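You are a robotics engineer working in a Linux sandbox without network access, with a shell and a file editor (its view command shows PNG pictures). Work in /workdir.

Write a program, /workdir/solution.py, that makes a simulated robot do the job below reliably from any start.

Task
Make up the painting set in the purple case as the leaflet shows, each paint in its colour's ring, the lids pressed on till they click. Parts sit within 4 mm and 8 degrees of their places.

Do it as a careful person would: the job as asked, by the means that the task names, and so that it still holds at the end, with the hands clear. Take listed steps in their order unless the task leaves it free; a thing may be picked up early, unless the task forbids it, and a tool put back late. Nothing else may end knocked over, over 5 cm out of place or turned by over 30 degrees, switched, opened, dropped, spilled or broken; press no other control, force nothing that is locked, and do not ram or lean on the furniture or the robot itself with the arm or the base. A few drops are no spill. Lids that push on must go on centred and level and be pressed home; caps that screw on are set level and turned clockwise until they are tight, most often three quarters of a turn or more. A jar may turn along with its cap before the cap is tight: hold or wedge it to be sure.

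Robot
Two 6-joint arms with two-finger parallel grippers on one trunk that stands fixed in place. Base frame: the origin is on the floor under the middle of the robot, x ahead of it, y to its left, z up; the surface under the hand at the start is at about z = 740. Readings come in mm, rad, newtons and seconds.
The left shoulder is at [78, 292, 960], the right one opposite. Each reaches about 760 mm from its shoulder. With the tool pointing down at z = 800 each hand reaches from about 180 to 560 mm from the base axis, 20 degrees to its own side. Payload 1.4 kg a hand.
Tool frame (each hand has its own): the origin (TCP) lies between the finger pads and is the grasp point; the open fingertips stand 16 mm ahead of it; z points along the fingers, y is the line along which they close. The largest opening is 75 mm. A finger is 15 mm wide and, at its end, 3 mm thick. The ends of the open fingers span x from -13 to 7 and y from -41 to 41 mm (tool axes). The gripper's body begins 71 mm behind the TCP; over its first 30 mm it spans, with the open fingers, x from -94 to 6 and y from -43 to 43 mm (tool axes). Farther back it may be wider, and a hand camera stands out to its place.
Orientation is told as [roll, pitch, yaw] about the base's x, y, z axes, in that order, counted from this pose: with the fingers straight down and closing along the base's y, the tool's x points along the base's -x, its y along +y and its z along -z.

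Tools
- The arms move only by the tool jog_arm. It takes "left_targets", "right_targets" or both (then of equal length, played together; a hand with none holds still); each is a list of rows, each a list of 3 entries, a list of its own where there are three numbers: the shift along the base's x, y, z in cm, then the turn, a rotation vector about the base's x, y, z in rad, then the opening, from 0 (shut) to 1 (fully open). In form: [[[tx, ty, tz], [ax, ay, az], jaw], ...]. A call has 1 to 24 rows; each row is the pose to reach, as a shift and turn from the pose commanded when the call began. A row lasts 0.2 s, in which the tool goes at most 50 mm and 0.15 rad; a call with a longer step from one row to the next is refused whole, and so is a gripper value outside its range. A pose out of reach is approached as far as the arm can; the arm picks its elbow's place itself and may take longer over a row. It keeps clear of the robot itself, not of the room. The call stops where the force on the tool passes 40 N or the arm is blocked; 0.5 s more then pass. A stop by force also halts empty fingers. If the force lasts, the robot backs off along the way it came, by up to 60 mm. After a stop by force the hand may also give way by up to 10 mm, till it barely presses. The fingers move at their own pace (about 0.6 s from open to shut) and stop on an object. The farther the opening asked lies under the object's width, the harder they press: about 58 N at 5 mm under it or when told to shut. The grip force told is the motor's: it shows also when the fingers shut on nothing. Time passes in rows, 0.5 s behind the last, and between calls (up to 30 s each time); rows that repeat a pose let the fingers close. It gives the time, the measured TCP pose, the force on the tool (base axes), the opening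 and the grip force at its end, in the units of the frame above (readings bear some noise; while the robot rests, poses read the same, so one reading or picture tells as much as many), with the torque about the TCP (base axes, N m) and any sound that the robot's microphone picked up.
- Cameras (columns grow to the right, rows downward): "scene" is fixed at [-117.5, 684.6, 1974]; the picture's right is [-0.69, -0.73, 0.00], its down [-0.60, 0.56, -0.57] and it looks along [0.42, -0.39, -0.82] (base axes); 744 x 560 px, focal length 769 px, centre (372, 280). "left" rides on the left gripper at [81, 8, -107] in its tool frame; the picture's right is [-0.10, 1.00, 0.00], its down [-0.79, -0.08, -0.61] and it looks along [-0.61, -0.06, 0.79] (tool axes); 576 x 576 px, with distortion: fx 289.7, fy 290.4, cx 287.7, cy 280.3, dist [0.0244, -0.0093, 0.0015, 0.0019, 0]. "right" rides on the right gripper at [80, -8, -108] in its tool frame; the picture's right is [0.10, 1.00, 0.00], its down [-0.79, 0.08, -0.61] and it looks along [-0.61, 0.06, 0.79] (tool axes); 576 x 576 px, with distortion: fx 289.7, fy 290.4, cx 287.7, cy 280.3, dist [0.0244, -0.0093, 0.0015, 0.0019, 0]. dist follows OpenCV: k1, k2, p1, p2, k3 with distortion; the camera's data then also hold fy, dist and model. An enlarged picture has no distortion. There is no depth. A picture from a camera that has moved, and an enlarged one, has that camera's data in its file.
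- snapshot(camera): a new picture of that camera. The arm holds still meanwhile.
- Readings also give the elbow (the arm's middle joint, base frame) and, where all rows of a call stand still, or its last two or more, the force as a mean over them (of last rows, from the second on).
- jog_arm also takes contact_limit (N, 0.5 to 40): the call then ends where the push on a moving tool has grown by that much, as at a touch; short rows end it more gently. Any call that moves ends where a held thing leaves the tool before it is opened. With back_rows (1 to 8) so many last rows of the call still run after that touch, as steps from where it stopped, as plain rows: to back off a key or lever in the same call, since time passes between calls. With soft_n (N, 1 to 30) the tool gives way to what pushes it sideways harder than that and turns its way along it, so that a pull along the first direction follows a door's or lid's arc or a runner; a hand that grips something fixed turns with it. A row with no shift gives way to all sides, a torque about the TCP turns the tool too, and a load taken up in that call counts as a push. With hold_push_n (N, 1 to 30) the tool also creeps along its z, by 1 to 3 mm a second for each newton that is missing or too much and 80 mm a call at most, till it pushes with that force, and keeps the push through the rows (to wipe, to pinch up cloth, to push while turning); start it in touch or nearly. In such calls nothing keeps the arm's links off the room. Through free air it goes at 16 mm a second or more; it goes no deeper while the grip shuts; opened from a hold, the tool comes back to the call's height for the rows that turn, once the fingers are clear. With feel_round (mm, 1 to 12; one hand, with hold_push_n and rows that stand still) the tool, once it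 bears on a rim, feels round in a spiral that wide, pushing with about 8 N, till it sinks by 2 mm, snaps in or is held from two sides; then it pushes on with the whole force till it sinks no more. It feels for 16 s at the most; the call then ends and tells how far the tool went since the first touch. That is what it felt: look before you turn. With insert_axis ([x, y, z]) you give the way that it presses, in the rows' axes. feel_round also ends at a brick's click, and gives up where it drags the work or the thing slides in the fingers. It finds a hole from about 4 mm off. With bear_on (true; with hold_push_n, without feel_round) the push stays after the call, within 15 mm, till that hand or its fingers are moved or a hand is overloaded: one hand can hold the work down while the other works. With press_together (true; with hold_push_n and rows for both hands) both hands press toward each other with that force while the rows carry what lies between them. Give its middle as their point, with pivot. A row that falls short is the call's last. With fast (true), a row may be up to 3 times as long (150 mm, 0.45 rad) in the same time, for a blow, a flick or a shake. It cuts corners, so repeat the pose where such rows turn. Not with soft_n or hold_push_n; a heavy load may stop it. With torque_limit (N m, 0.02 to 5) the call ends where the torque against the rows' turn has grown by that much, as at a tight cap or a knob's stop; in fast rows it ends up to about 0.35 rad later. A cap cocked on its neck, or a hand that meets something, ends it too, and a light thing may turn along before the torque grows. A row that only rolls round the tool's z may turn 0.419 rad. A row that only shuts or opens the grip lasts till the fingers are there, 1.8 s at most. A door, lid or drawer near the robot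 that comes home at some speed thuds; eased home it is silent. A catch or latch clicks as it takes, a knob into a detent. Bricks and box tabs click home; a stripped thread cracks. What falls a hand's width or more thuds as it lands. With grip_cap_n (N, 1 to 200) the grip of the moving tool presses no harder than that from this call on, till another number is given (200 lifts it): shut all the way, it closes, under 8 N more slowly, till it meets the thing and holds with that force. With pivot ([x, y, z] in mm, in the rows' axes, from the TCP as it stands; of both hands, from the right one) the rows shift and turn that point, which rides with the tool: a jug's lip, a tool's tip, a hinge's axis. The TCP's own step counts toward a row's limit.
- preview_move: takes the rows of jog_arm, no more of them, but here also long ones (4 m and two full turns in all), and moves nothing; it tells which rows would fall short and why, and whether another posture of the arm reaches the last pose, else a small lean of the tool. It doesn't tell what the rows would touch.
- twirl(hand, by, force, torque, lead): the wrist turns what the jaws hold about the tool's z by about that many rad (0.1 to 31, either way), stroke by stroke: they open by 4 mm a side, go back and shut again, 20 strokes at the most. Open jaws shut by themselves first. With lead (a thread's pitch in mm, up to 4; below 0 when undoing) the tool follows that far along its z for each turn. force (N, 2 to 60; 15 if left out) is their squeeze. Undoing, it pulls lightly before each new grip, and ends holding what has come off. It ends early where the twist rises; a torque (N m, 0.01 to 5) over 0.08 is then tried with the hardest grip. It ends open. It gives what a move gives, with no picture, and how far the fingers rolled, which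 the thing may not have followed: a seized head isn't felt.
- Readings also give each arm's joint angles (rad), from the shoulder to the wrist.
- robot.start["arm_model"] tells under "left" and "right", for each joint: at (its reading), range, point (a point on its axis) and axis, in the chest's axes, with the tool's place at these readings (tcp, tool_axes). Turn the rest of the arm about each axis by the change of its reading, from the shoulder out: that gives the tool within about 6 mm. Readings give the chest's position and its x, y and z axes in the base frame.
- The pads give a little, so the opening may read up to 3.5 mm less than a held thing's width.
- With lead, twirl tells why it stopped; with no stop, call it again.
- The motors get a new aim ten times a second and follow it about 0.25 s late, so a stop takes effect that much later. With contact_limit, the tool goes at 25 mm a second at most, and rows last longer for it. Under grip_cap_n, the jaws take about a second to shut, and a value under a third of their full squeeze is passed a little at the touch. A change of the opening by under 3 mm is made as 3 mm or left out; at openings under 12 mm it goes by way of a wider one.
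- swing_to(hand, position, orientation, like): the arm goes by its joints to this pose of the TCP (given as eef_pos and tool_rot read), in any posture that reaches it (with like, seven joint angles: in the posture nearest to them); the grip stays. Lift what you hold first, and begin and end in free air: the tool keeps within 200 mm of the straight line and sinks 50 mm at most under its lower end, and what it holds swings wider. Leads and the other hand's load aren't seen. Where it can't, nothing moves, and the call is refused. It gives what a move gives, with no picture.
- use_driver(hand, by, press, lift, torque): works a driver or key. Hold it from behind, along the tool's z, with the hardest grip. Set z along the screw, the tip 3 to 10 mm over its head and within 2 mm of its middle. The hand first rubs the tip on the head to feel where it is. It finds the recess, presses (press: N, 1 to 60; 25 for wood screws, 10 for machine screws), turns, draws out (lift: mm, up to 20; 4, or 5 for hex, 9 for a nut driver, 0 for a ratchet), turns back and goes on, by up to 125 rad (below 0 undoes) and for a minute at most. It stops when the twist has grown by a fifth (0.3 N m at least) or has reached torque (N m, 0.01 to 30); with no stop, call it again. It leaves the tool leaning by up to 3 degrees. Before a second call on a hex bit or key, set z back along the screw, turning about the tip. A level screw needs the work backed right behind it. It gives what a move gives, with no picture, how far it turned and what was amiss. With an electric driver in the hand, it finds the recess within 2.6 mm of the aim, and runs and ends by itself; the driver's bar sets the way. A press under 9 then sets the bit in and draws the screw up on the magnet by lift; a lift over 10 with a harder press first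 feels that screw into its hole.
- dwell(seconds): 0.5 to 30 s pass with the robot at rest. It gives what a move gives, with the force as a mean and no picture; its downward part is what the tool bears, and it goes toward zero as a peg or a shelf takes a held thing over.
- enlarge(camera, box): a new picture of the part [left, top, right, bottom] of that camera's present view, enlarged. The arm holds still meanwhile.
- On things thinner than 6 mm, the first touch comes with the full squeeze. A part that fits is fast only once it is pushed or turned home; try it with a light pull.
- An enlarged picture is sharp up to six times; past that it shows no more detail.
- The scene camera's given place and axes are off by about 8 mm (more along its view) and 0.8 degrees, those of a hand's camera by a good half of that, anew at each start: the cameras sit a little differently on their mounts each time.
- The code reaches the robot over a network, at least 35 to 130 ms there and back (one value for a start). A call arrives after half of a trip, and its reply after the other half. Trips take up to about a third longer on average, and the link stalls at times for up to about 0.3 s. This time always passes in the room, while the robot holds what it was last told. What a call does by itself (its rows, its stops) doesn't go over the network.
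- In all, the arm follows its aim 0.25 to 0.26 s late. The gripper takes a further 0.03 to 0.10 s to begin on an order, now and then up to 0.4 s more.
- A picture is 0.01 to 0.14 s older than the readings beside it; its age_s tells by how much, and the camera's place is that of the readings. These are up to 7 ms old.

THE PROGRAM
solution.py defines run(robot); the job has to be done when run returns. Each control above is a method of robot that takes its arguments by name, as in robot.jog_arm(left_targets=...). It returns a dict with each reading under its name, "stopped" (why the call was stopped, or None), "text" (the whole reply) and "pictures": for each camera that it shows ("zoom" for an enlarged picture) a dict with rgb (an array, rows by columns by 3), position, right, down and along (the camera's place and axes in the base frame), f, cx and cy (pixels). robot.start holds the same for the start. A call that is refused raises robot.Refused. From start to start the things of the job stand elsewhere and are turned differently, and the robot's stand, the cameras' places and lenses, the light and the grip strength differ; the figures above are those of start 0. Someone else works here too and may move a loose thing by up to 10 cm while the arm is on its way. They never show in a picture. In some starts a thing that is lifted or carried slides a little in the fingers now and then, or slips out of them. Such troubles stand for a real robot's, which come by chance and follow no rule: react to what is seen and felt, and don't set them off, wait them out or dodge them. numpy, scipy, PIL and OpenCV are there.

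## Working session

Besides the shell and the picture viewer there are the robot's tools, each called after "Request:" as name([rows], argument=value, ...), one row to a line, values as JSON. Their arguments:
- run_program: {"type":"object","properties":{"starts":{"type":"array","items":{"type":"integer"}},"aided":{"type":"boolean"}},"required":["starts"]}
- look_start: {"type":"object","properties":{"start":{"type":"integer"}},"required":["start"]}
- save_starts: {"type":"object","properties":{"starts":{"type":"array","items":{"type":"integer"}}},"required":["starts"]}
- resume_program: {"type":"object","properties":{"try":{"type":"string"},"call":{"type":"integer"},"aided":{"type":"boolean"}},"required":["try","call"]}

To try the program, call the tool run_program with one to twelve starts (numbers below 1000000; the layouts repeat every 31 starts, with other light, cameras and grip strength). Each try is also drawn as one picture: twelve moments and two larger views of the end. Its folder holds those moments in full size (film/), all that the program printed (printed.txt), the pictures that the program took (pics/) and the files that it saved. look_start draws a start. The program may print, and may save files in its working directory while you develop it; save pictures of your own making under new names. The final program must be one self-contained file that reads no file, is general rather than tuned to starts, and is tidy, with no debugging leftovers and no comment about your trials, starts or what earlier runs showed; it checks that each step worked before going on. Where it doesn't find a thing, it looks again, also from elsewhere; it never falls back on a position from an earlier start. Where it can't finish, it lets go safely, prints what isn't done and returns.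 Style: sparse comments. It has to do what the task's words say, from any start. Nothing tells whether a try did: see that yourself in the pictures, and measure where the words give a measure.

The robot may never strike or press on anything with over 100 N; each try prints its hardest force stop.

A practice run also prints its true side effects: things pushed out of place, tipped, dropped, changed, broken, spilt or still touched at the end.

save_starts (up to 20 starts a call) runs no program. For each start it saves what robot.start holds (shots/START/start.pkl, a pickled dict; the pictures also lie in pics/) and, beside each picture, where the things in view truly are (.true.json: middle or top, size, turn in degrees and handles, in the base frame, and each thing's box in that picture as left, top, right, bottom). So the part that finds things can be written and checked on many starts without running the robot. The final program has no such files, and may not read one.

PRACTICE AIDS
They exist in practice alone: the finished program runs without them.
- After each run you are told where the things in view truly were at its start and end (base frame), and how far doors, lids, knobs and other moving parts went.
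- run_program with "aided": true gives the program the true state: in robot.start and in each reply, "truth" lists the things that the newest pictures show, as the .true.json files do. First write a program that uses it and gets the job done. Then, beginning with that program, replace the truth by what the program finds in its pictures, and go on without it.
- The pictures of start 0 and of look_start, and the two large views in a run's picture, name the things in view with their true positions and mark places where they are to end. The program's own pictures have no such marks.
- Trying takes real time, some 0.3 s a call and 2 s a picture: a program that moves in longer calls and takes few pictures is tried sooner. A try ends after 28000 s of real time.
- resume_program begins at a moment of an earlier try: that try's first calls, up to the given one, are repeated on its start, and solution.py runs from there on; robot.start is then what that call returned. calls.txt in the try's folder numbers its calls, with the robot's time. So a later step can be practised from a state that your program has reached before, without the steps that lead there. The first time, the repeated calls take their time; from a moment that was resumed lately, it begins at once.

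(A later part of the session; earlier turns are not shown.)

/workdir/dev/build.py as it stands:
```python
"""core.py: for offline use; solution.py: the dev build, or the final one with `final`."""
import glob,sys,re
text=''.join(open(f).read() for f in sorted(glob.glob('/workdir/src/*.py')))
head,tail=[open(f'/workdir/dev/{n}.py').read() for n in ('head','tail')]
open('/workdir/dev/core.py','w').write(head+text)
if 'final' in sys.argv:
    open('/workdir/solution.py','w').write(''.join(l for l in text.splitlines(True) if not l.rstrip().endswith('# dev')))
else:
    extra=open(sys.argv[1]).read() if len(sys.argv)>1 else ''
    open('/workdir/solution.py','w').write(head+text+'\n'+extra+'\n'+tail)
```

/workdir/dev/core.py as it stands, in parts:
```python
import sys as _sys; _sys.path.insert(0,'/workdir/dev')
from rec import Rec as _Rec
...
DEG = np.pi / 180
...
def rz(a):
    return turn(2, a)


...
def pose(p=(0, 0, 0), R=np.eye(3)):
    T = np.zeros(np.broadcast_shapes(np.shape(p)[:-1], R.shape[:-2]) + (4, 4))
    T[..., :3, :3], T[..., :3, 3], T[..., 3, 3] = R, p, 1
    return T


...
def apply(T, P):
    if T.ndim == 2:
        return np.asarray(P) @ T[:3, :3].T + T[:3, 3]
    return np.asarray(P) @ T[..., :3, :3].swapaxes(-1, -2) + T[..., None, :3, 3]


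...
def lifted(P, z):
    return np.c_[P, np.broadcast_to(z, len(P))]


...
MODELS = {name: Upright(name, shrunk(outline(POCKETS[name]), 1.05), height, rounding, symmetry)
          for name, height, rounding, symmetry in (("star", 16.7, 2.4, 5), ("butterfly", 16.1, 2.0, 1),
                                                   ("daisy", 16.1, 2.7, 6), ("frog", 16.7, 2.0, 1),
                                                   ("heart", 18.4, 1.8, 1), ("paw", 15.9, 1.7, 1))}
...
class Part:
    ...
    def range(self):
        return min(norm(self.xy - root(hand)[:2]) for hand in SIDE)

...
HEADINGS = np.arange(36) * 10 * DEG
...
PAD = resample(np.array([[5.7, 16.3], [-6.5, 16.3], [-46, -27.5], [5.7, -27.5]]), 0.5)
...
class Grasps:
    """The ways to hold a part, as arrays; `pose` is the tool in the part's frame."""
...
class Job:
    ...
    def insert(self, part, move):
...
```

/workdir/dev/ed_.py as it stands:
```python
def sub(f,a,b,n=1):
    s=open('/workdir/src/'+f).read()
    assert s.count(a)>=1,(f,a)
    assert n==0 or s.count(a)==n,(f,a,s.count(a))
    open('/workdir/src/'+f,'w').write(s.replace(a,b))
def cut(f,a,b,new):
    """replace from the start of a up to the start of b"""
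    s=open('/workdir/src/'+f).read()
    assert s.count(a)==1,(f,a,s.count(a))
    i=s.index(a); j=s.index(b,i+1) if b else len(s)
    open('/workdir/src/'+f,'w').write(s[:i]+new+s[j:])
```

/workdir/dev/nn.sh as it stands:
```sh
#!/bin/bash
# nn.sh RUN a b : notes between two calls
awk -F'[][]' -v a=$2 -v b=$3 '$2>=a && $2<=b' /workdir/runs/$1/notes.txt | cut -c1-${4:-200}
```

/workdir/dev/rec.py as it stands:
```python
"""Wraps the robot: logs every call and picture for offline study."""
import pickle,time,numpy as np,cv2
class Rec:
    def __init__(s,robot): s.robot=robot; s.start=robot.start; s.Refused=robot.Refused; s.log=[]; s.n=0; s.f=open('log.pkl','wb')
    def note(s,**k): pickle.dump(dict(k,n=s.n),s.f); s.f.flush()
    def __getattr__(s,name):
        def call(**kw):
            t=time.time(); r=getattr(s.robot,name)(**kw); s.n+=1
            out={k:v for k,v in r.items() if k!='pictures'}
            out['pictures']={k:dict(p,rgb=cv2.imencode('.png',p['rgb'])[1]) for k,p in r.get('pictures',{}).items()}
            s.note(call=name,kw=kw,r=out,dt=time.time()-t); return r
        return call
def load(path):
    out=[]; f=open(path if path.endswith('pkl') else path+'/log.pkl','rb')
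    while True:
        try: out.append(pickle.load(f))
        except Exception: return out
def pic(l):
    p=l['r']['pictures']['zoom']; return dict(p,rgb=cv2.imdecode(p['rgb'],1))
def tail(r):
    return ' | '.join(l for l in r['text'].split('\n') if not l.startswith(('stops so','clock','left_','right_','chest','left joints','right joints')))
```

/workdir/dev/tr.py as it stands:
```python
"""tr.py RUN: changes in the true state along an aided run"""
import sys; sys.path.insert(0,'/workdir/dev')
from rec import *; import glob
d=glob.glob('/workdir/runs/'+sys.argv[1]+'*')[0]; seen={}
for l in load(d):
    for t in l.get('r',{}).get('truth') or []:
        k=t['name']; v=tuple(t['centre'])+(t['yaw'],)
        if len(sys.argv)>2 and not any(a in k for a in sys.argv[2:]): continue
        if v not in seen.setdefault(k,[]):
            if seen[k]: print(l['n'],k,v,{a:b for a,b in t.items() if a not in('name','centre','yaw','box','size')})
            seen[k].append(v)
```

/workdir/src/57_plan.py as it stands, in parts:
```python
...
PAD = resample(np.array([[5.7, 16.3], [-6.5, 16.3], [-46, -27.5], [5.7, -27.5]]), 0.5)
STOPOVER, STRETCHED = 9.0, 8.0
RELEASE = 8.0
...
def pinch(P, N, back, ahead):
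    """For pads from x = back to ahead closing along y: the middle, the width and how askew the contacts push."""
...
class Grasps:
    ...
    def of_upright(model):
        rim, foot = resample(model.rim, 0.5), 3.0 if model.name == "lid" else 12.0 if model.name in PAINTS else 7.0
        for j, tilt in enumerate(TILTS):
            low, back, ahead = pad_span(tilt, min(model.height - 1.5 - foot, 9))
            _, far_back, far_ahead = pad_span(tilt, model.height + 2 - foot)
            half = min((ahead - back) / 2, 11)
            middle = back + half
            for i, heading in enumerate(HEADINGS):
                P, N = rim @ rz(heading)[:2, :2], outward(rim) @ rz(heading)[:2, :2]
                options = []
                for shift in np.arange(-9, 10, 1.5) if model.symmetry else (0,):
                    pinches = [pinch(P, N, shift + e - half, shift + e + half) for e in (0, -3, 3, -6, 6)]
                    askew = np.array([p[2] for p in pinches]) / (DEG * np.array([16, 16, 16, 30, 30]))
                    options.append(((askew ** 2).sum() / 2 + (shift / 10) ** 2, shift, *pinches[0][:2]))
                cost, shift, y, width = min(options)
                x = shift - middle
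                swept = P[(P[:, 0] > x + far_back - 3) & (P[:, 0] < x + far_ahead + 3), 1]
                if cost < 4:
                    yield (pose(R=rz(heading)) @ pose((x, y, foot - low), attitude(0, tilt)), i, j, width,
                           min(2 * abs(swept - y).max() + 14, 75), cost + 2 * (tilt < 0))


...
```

View /tmp/m.png

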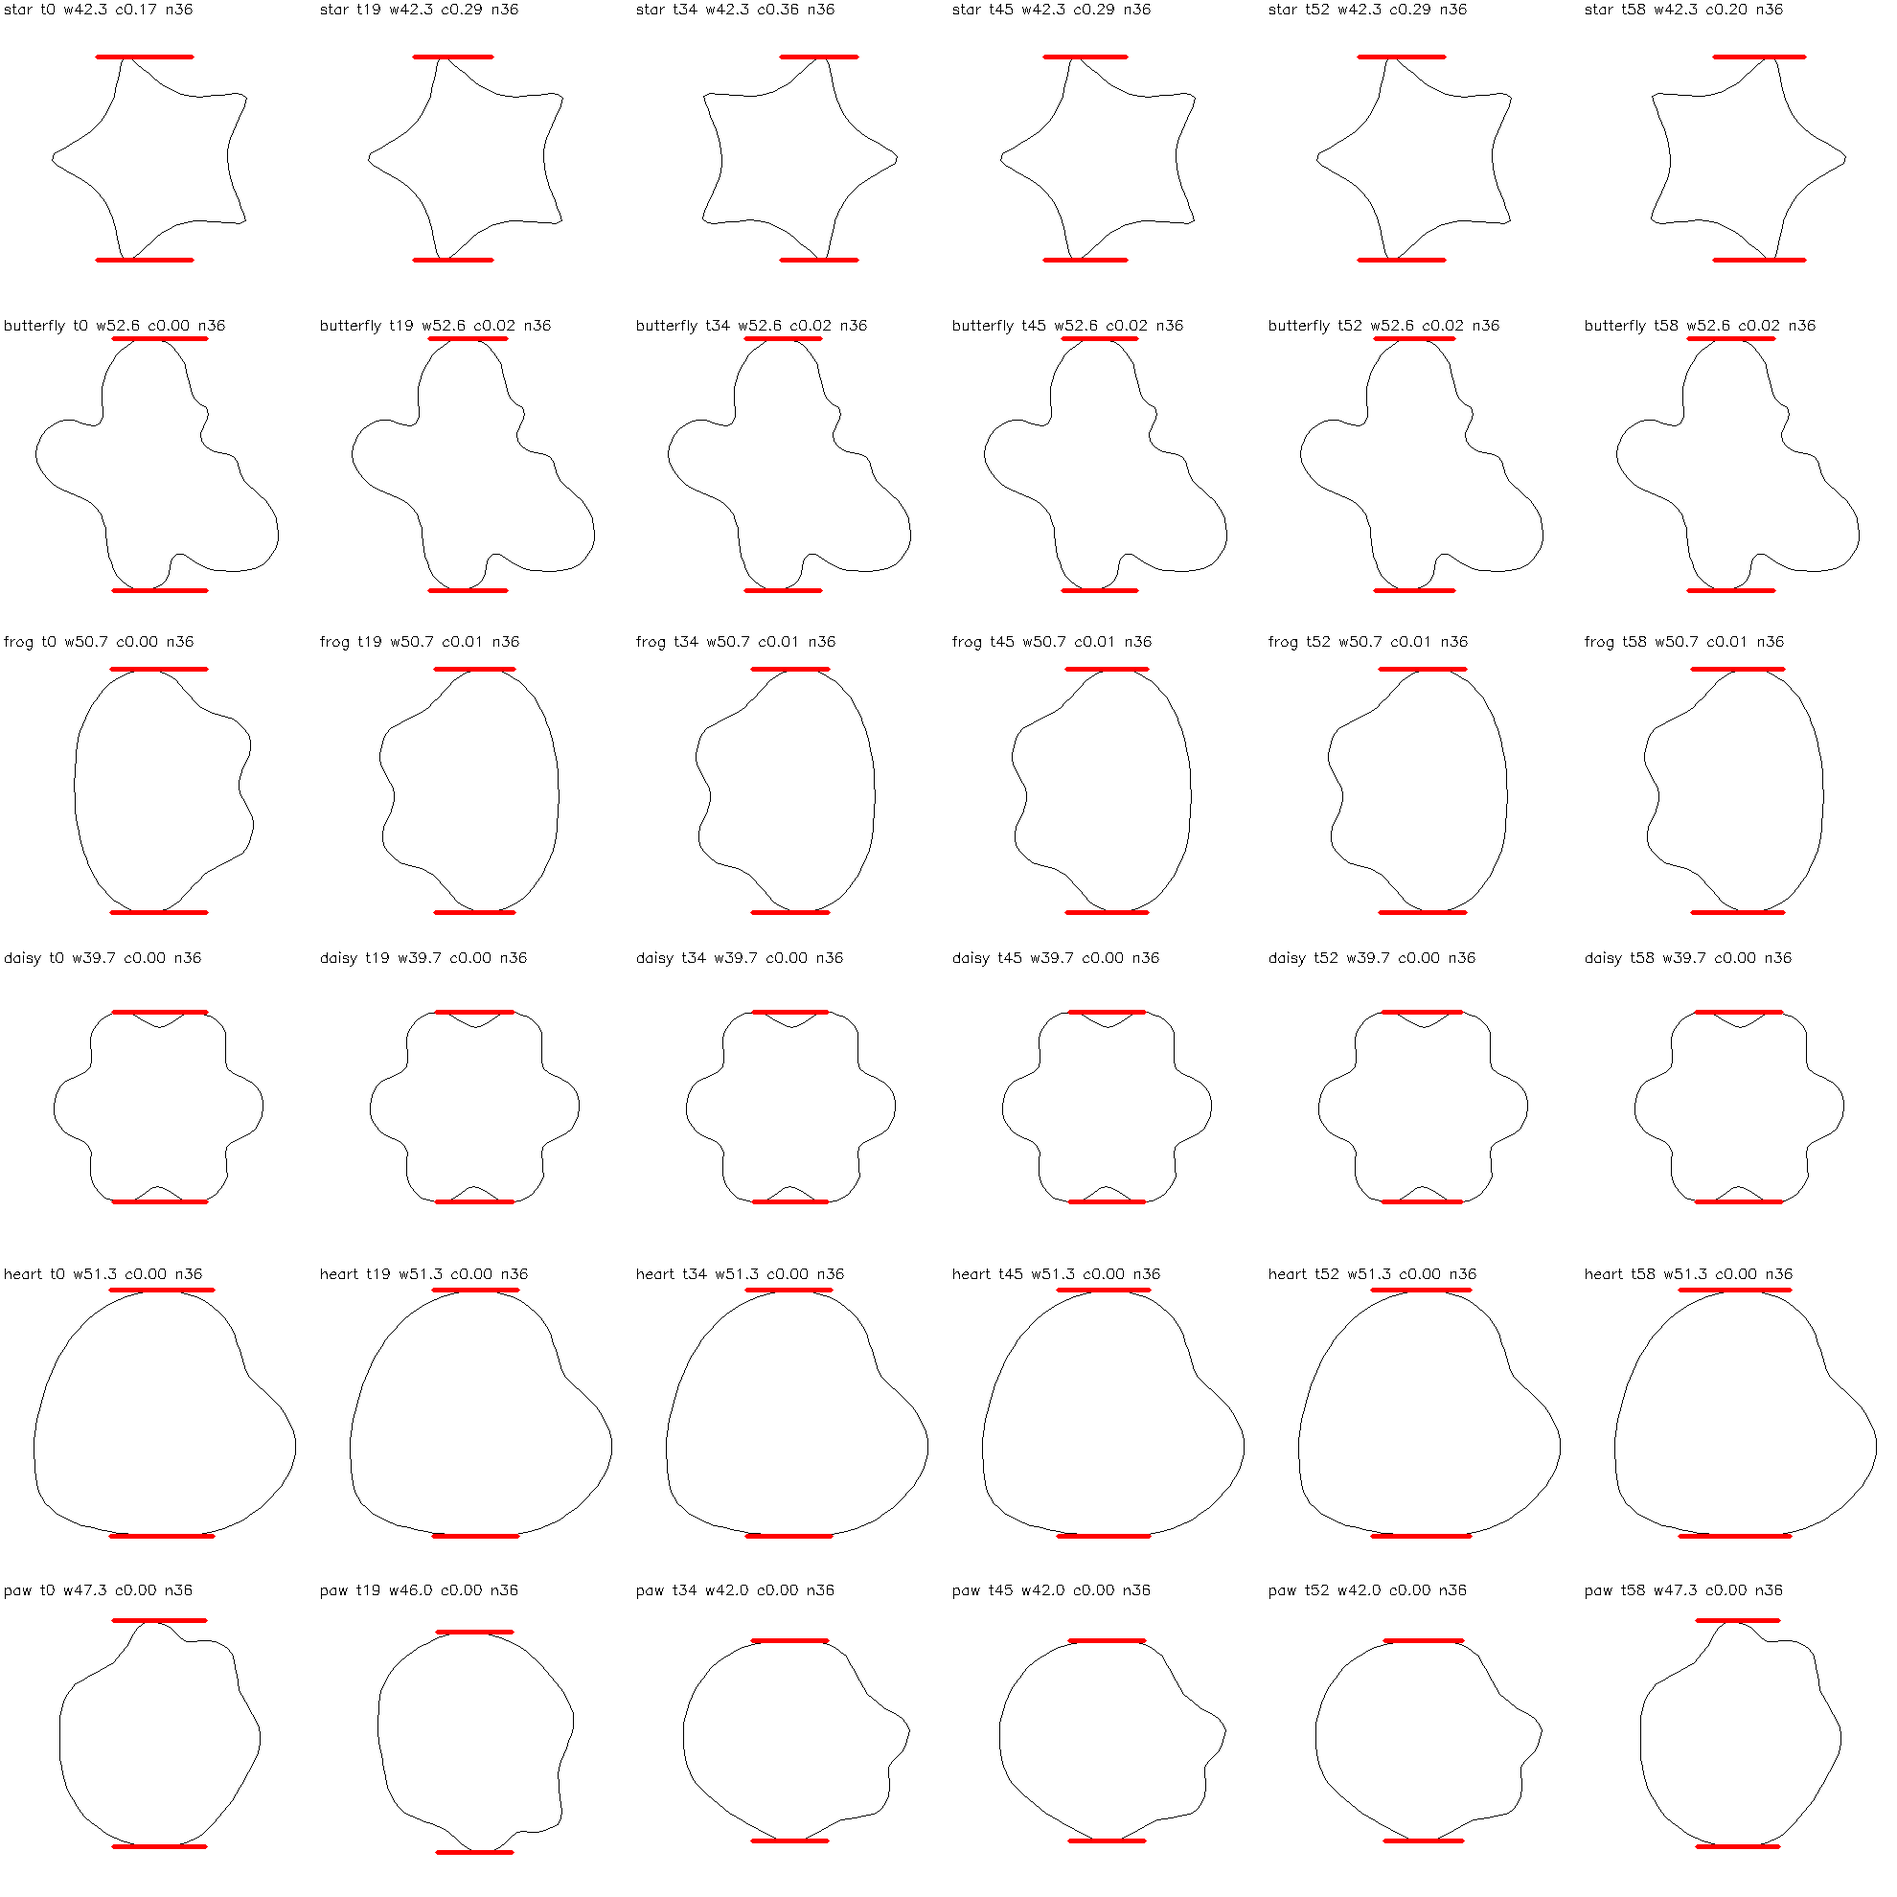

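```bash
cd /workdir/dev && cat > /tmp/gv2.py <<'E'
import sys; sys.path.insert(0,'/workdir/dev')
from core import *
names=sys.argv[1].split(','); j=int(sys.argv[2])
S=2.6
rows=[]
for name in names:
    m=MODELS[name]; g=Grasps(m); ims=[]
    for hh in range(18):
        idx=np.flatnonzero((g.tilt==j)&(g.heading==hh))
        im=np.full((175,170,3),255,np.uint8)
        if len(idx):
            i=idx[0]; G=g.pose[i]; h=HEADINGS[g.heading[i]]
            Rm=rz(-h)
            P=(lifted(m.rim,0)@Rm.T)[:,:2]
            px=lambda P:np.round(P*[S,-S]+[85,95]).astype(np.int32)
            cv2.polylines(im,[px(P)],True,(0,0,0),1)
            for s in (1,-1):
                Q=np.insert(PAD,1,s*g.width[i]/2,axis=1); Q=apply(G,Q); Q=Q[Q[:,2]<m.height-1]; Q=(Q@Rm.T)[:,:2]
                cv2.line(im,tuple(px(Q[Q[:,0].argmin()])),tuple(px(Q[Q[:,0].argmax()])),(255,0,0),2)
            cv2.putText(im,f'w{g.width[i]:.1f} c{g.cost[i]:.2f}',(3,14),0,0.5,(0,0,0))
        ims.append(im)
    rows+=[np.hstack(ims[:9]),np.hstack(ims[9:])]
cv2.imwrite('/tmp/m.png',np.vstack(rows)[...,::-1])
E
python3 /tmp/gv2.py star,butterfly,frog,daisy 5
```

```text
(no output)
```

View /tmp/m.png

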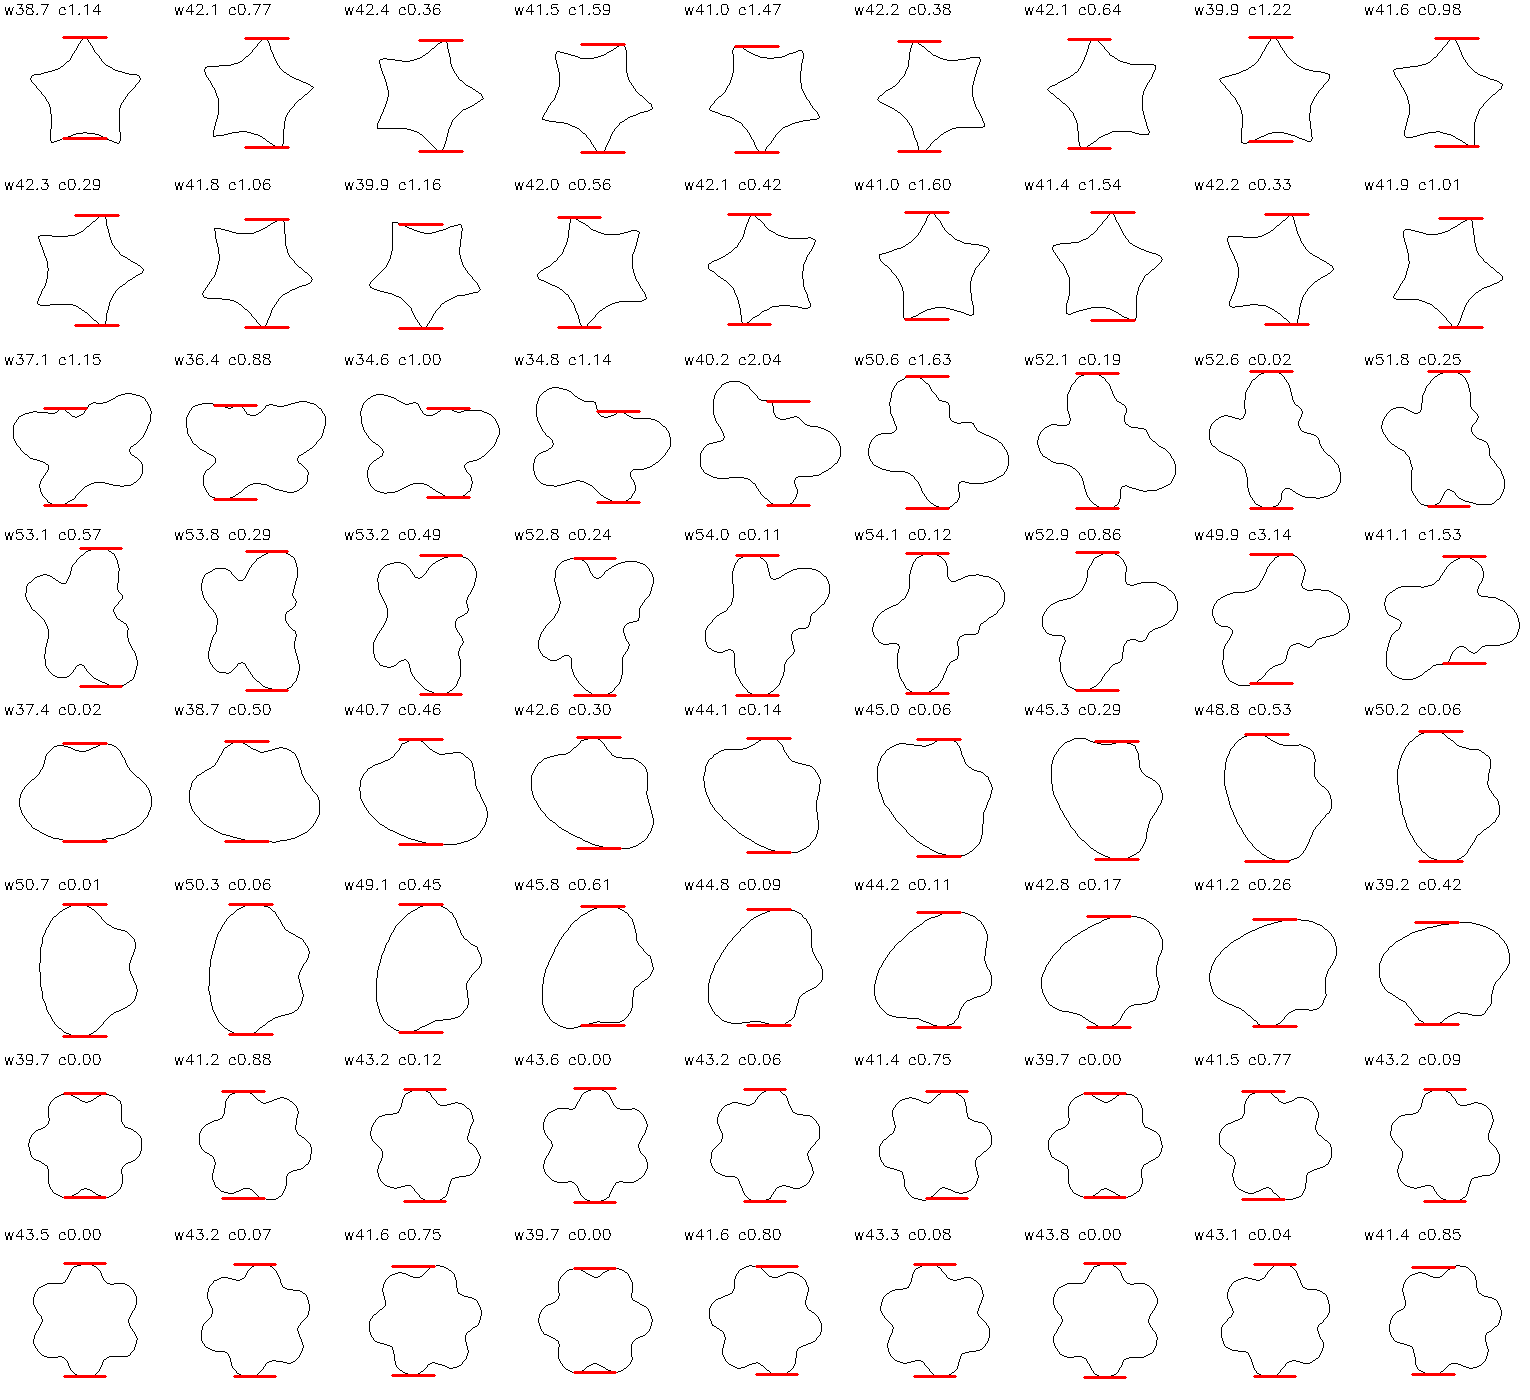

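```bash
cd /workdir/dev && cat > /tmp/e.py <<'E'
from ed_ import *
sub('57_plan.py','''                    pinches = [pinch(P, N, shift + e - half, shift + e + half) for e in (0, -3, 3, -6, 6)]
                    askew = np.array([p[2] for p in pinches]) / (DEG * np.array([16, 16, 16, 30, 30]))
                    options.append(((askew ** 2).sum() / 2 + (shift / 10) ** 2, shift, *pinches[0][:2]))
''','''                    pinches = [pinch(P, N, shift + back, shift + ahead) for back, ahead in half * SPANS]
                    askew = np.array([p[2] for p in pinches]) / (DEG * np.array([18, 18, 18, 26, 26]))
                    options.append(((askew ** 2).sum() + (shift / 12) ** 2, shift, *pinches[0][:2]))
''')
sub('57_plan.py','''STOPOVER, STRETCHED''','''# A grip is rated with the whole pad and with parts of it, as the hand may stand high or off its mark.
SPANS = np.array([[-1, 1], [-1, 0.4], [-0.4, 1], [-1.2, 0], [0, 1.2]])
STOPOVER, STRETCHED''')
sub('57_plan.py','''pinch(P, N, shift + back, shift + ahead) for back, ahead in half * SPANS]''','''pinch(P, N, *span) for span in shift + half * SPANS]''')
E
python3 - < /tmp/e.py; cd /workdir && python3 dev/build.py && time python3 /tmp/gv2.py star,butterfly,frog,daisy 5
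```

```text
real	0m9.023s
user	0m8.782s
sys	0m0.090s
```

View /tmp/m.png

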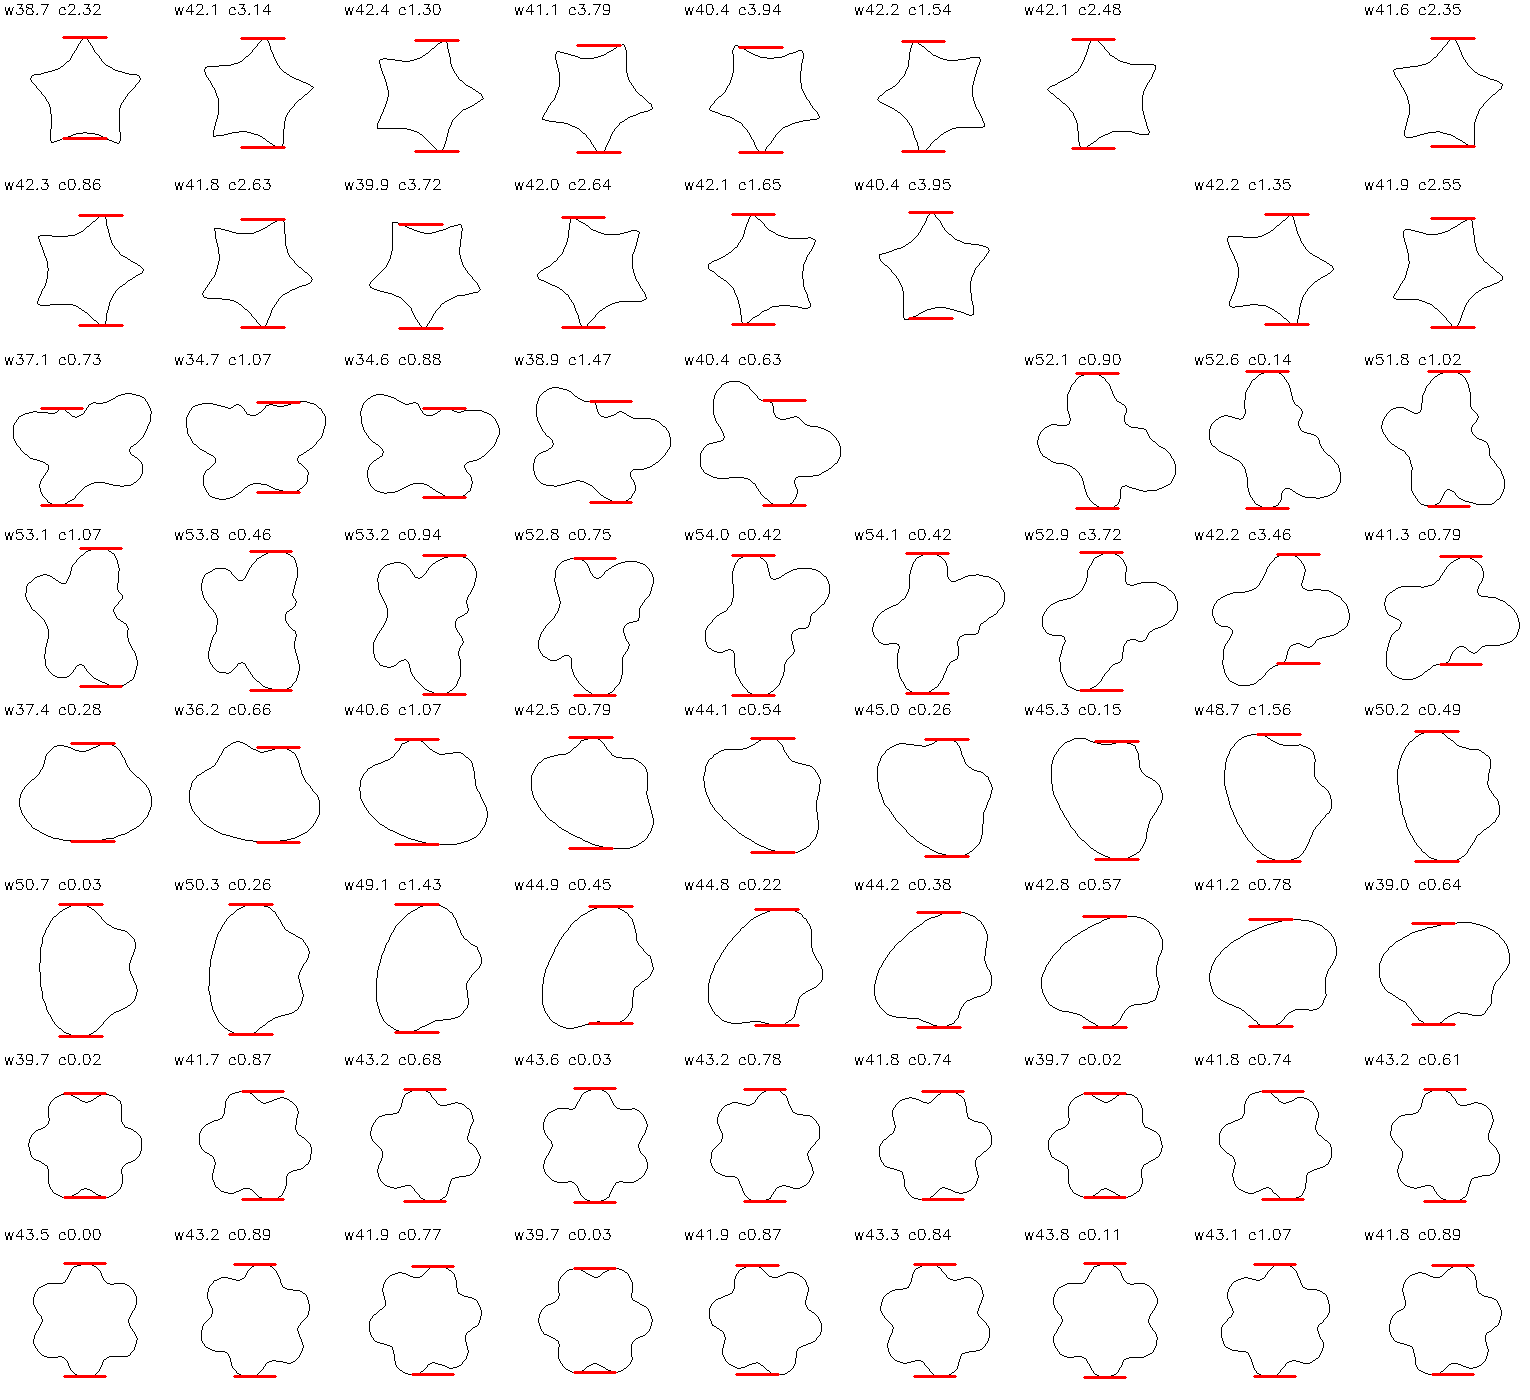

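```bash
cd /workdir/dev && ./nn.sh 024_start10 405 545 190 | grep -vE "lying|closer|scan" | head -90; python3 tr.py 024_start10 red case | awk '$1>400 && $1<545' | cut -c1-130 | head -40
```

```text
[405] case left 87 0.84 0.70
[406] EDGE brush off [ 0.8 -2.8  2.2] [-0.3 -0.4 -0.6] miss [ 0.8 -0.4  1.5] u [-0.1  1. ] end [ 0.4  1.2 -4.4] [ 0.   0.1 -0.1]
[408] case left 73 0.83 2.05
[408] seated brush [0.3 2.3 0.2] [-1.6 -0.2 -1. ] 0.65 0.60
[408] PLAN blue [ 497.8 -133.5] right 19.00 blue 1.41
[415] PLAN blue [ 495.2 -130.5] right 19.00 blue 0.41
[417] confirm blue [ 0.3 -0.3  0.2] [ 0.1 -0.1 -0. ] 0.83 0.86 1.00
[417] around [ 1.3 -0.3  1.1] -0.26 [-0.2 -0.1 -0.2] miss [1.  0.  0.9] [0.4 0.2 0.3]
[418] gripped 29.20 29.96 21.40
[419] in hand [0.6 0.1 0.4] [ 0.1 -0.1 -0. ] 0.86 0.87 2
[419] sides [inf 0.1]
[421] in hand [-0.5 -0.3 -0.1] [0. 0. 0.] 0.90 0.82 2
[422] case right 266 0.87 0.88
[423] EDGE blue off [0.7 4.1 0.5] [-0.2 -0.3  0.5] miss [0.4 1.  0.2] u [-0.8 -0.6] end [ 0.5  0.3 -8.3] [-0.2 -0.3 -0.1]
[425] case right 280 0.91 1.37
[425] seated blue [-0.2  0.8 -0.4] [-1.6  1.4  0. ] 0.70 1.00
[425] PLAN yellow [ 593.9 -291.3] right 45.00 yellow 3.61
[428] PLAN yellow [ 595.4 -291. ] right 45.00 yellow 3.61
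[430] confirm yellow [ 0.7 -0.1  0.3] [0.2 0.  0. ] 0.87 0.86 1.00
[430] around [1.6 0.6 0.5] 0.57 [-0.  -0.2  0. ] miss [0.9 0.7 0.2] [ 0.2 -0.2  0.8]
[431] gripped 28.80 29.96 21.50
[432] in hand [0.2 0.3 0.6] [0.2 0.  0. ] 1.00 0.89 1
[432] sides [inf 2.2]
[434] in hand [ 0. -0. -0.] [-0.1  0.1 -0. ] 0.90 0.87 0
[435] case right 138 0.88 0.66
[436] EDGE yellow off [0.7 3.7 4.3] [ 0.1 -0.5  0. ] miss [0.9 1.1 2.5] u [-0.9 -0.4] end [ 0.4  0.1 -7.5] [-0.6 -0.2 -0.3]
[438] case right 176 0.88 1.07
[438] seated yellow [-0.6  0.2  0.5] [-0.5  1.1 -0. ] 0.90 1.00
[438] PLAN red [ 399.5 -257.6] right 55.00 red 13.47
[441] PLAN red [ 400.1 -255.1] right 55.00 red 13.47
[443] confirm red [0.  0.3 0.3] [0.1 0.2 0. ] 0.58 0.89 1.00
[443] around [1.  1.6 1. ] -0.01 [-0.4 -0.4  0.1] miss [0.9 1.4 0.7] [ 0.6 -0.6  0.9]
[444] gripped 28.80 29.97 22.80
[445] in hand [-0.4 -0.4  0.7] [-0.   0.3  0. ] 0.84 0.89 4
[445] sides [inf 4.8]
[448] in hand [ 0.2  0.1 -0.1] [-0.1  0.2  0. ] 0.79 0.83 4
[449] no case right 0 0.00
[452] case scene 366 0.84 1.84
[452] sides [inf 5.4]
[454] in hand [-0.1 -0.1 -0. ] [-0. -0. -0.] 0.81 0.82 4
[455] no case right 0 0.00
[458] case scene 368 0.84 1.64
[458] sides [inf 5.4]
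[460] in hand [0.1 0.1 0. ] [ 0. -0.  0.] 0.83 0.79 3
[461] no case right 0 0.00
[464] case scene 363 0.83 1.48
[464] sides [inf 5.3]
[466] in hand [-0.1 -0.   0. ] [ 0. -0. -0.] 0.83 0.81 2
[467] no case right 0 0.00
[470] case scene 367 0.84 1.32
[470] sides [inf 5.3]
[472] in hand [0. 0. 0.] [ 0. -0. -0.] 0.83 0.81 2
[473] no case right 0 0.00
[476] case scene 369 0.84 1.21
[476] sides [inf 5.1]
[478] in hand [ 0.  0. -0.] [-0.  0. -0.] 0.83 0.81 3
[479] no case right 0 0.00
[482] case scene 370 0.84 1.06
[482] SETBACK red it does not go home
[485] in hand [-0. -0. -0.] [0. 0. 0.] 0.84 0.92 3
[491] case scene 364 0.83 1.11
[495] PLAN red [ 401.6 -256. ] right 55.00 red 16.73
[498] PLAN red [ 402.1 -256.7] right 55.00 red 16.73
[500] confirm red [-0.2 -0.   0.6] [ 0.2 -0.3 -0. ] 0.66 0.91 1.00
[500] around [ 2.9 -0.2  2.2] 2.43 [-0.1 -0.2 -0.1] miss [ 3.1 -0.2  1.6] [-0.   0.1  0.8]
[502] confirm red [ 0.1 -0.2 -0. ] [ 0.2 -0.3 -0. ] 0.71 0.90 1.00
[502] around [-0.8 -0.3 -0. ] -0.88 [-0.1 -0.3  0. ] miss [-0.9 -0.1  0. ] [ 2.5 -0.1  2.1]
[503] gripped 28.80 29.97 20.40
[504] in hand [ 0.9 -0.9  0.7] [ 0.3 -0.2 -0. ] 0.80 0.91 2
[504] sides [inf 4.6]
[507] in hand [-0.1 -0.  -0. ] [-0.  -0.1 -0. ] 0.85 0.86 0
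[508] no case right 0 0.00
[511] case scene 368 0.84 0.92
[511] sides [inf 4.5]
[513] in hand [ 0. -0. -0.] [-0.1  0.1 -0. ] 0.85 0.85 0
[514] no case right 0 0.00
[517] case scene 366 0.84 0.87
[517] sides [inf 4.6]
[519] in hand [ 0. -0.  0.] [ 0. -0. -0.] 0.85 0.86 0
[520] no case right 22 0.31
[523] case scene 366 0.84 0.81
[523] sides [inf 4.6]
[525] in hand [ 0.  0. -0.] [-0.1 -0.   0. ] 0.84 0.86 3
[526] no case right 0 0.00
[529] case scene 367 0.84 0.76
[529] sides [inf 4.6]
[531] in hand [ 0. -0. -0.] [-0. -0. -0.] 0.86 0.85 0
[532] no case right 0 0.00
[535] case scene 368 0.84 0.72
[535] sides [inf 4.6]
409 painting set case (559.0, 108.0, 749.0, -174.0) {'tilt': 0, 'foot_top_z': [740.0, 758.0]}
423 painting set case (558.0, 108.0, 749.0, -174.0) {'tilt': 0, 'foot_top_z': [740.0, 758.0]}
444 red paint pot (393.0, -253.0, 755.0, -148.0) {'tilt': 0, 'foot_top_z': [740.0, 770.0]}
446 red paint pot (676.0, 44.0, 780.0, -175.0) {'tilt': 7, 'foot_top_z': [763.0, 798.0]}
447 red paint pot (675.0, 46.0, 779.0, -175.0) {'tilt': 7, 'foot_top_z': [761.0, 796.0]}
450 red paint pot (672.0, 44.0, 847.0, -175.0) {'tilt': 6, 'foot_top_z': [829.0, 864.0]}
452 red paint pot (672.0, 44.0, 848.0, -175.0) {'tilt': 7, 'foot_top_z': [830.0, 865.0]}
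453 red paint pot (676.0, 47.0, 780.0, -175.0) {'tilt': 8, 'foot_top_z': [762.0, 798.0]}
456 red paint pot (673.0, 46.0, 844.0, -175.0) {'tilt': 7, 'foot_top_z': [827.0, 861.0]}
459 red paint pot (675.0, 47.0, 778.0, -175.0) {'tilt': 8, 'foot_top_z': [761.0, 796.0]}
462 red paint pot (674.0, 46.0, 847.0, -175.0) {'tilt': 7, 'foot_top_z': [830.0, 864.0]}
464 red paint pot (674.0, 46.0, 848.0, -175.0) {'tilt': 7, 'foot_top_z': [830.0, 865.0]}
465 red paint pot (676.0, 46.0, 777.0, -175.0) {'tilt': 8, 'foot_top_z': [760.0, 795.0]}
467 red paint pot (676.0, 46.0, 778.0, -175.0) {'tilt': 8, 'foot_top_z': [760.0, 795.0]}
468 red paint pot (674.0, 45.0, 846.0, -175.0) {'tilt': 7, 'foot_top_z': [828.0, 863.0]}
471 red paint pot (677.0, 47.0, 779.0, -175.0) {'tilt': 8, 'foot_top_z': [761.0, 796.0]}
474 red paint pot (675.0, 46.0, 847.0, -175.0) {'tilt': 7, 'foot_top_z': [829.0, 864.0]}
477 red paint pot (675.0, 47.0, 777.0, -175.0) {'tilt': 7, 'foot_top_z': [759.0, 794.0]}
480 red paint pot (672.0, 46.0, 844.0, -175.0) {'tilt': 6, 'foot_top_z': [827.0, 862.0]}
482 red paint pot (673.0, 46.0, 845.0, -175.0) {'tilt': 6, 'foot_top_z': [827.0, 862.0]}
483 red paint pot (671.0, 45.0, 874.0, -175.0) {'tilt': 6, 'foot_top_z': [857.0, 890.0]}
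484 red paint pot (391.0, -254.0, 772.0, -151.0) {'tilt': 1, 'foot_top_z': [757.0, 787.0]}
486 red paint pot (395.0, -254.0, 755.0, -151.0) {'tilt': 0, 'foot_top_z': [740.0, 770.0]}
503 red paint pot (396.0, -253.0, 755.0, -151.0) {'tilt': 0, 'foot_top_z': [740.0, 770.0]}
505 red paint pot (672.0, 45.0, 785.0, -55.0) {'tilt': 7, 'foot_top_z': [768.0, 801.0]}
506 red paint pot (674.0, 46.0, 777.0, -55.0) {'tilt': 7, 'foot_top_z': [760.0, 794.0]}
508 red paint pot (674.0, 47.0, 777.0, -55.0) {'tilt': 7, 'foot_top_z': [760.0, 794.0]}
509 red paint pot (671.0, 45.0, 843.0, -55.0) {'tilt': 6, 'foot_top_z': [827.0, 860.0]}
510 red paint pot (672.0, 45.0, 845.0, -55.0) {'tilt': 7, 'foot_top_z': [829.0, 862.0]}
511 red paint pot (672.0, 45.0, 846.0, -55.0) {'tilt': 7, 'foot_top_z': [829.0, 862.0]}
512 red paint pot (675.0, 47.0, 777.0, -55.0) {'tilt': 7, 'foot_top_z': [760.0, 794.0]}
515 red paint pot (672.0, 46.0, 848.0, -55.0) {'tilt': 6, 'foot_top_z': [831.0, 864.0]}
517 red paint pot (673.0, 46.0, 850.0, -55.0) {'tilt': 7, 'foot_top_z': [833.0, 867.0]}
518 red paint pot (676.0, 47.0, 779.0, -55.0) {'tilt': 8, 'foot_top_z': [762.0, 796.0]}
521 red paint pot (674.0, 46.0, 846.0, -55.0) {'tilt': 7, 'foot_top_z': [829.0, 862.0]}
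524 red paint pot (676.0, 46.0, 778.0, -55.0) {'tilt': 7, 'foot_top_z': [762.0, 795.0]}
527 red paint pot (673.0, 45.0, 845.0, -55.0) {'tilt': 6, 'foot_top_z': [829.0, 862.0]}
530 red paint pot (675.0, 47.0, 778.0, -55.0) {'tilt': 7, 'foot_top_z': [761.0, 795.0]}
533 red paint pot (673.0, 46.0, 845.0, -55.0) {'tilt': 6, 'foot_top_z': [828.0, 861.0]}
536 red paint pot (675.0, 47.0, 778.0, -54.0) {'tilt': 8, 'foot_top_z': [761.0, 795.0]}
```

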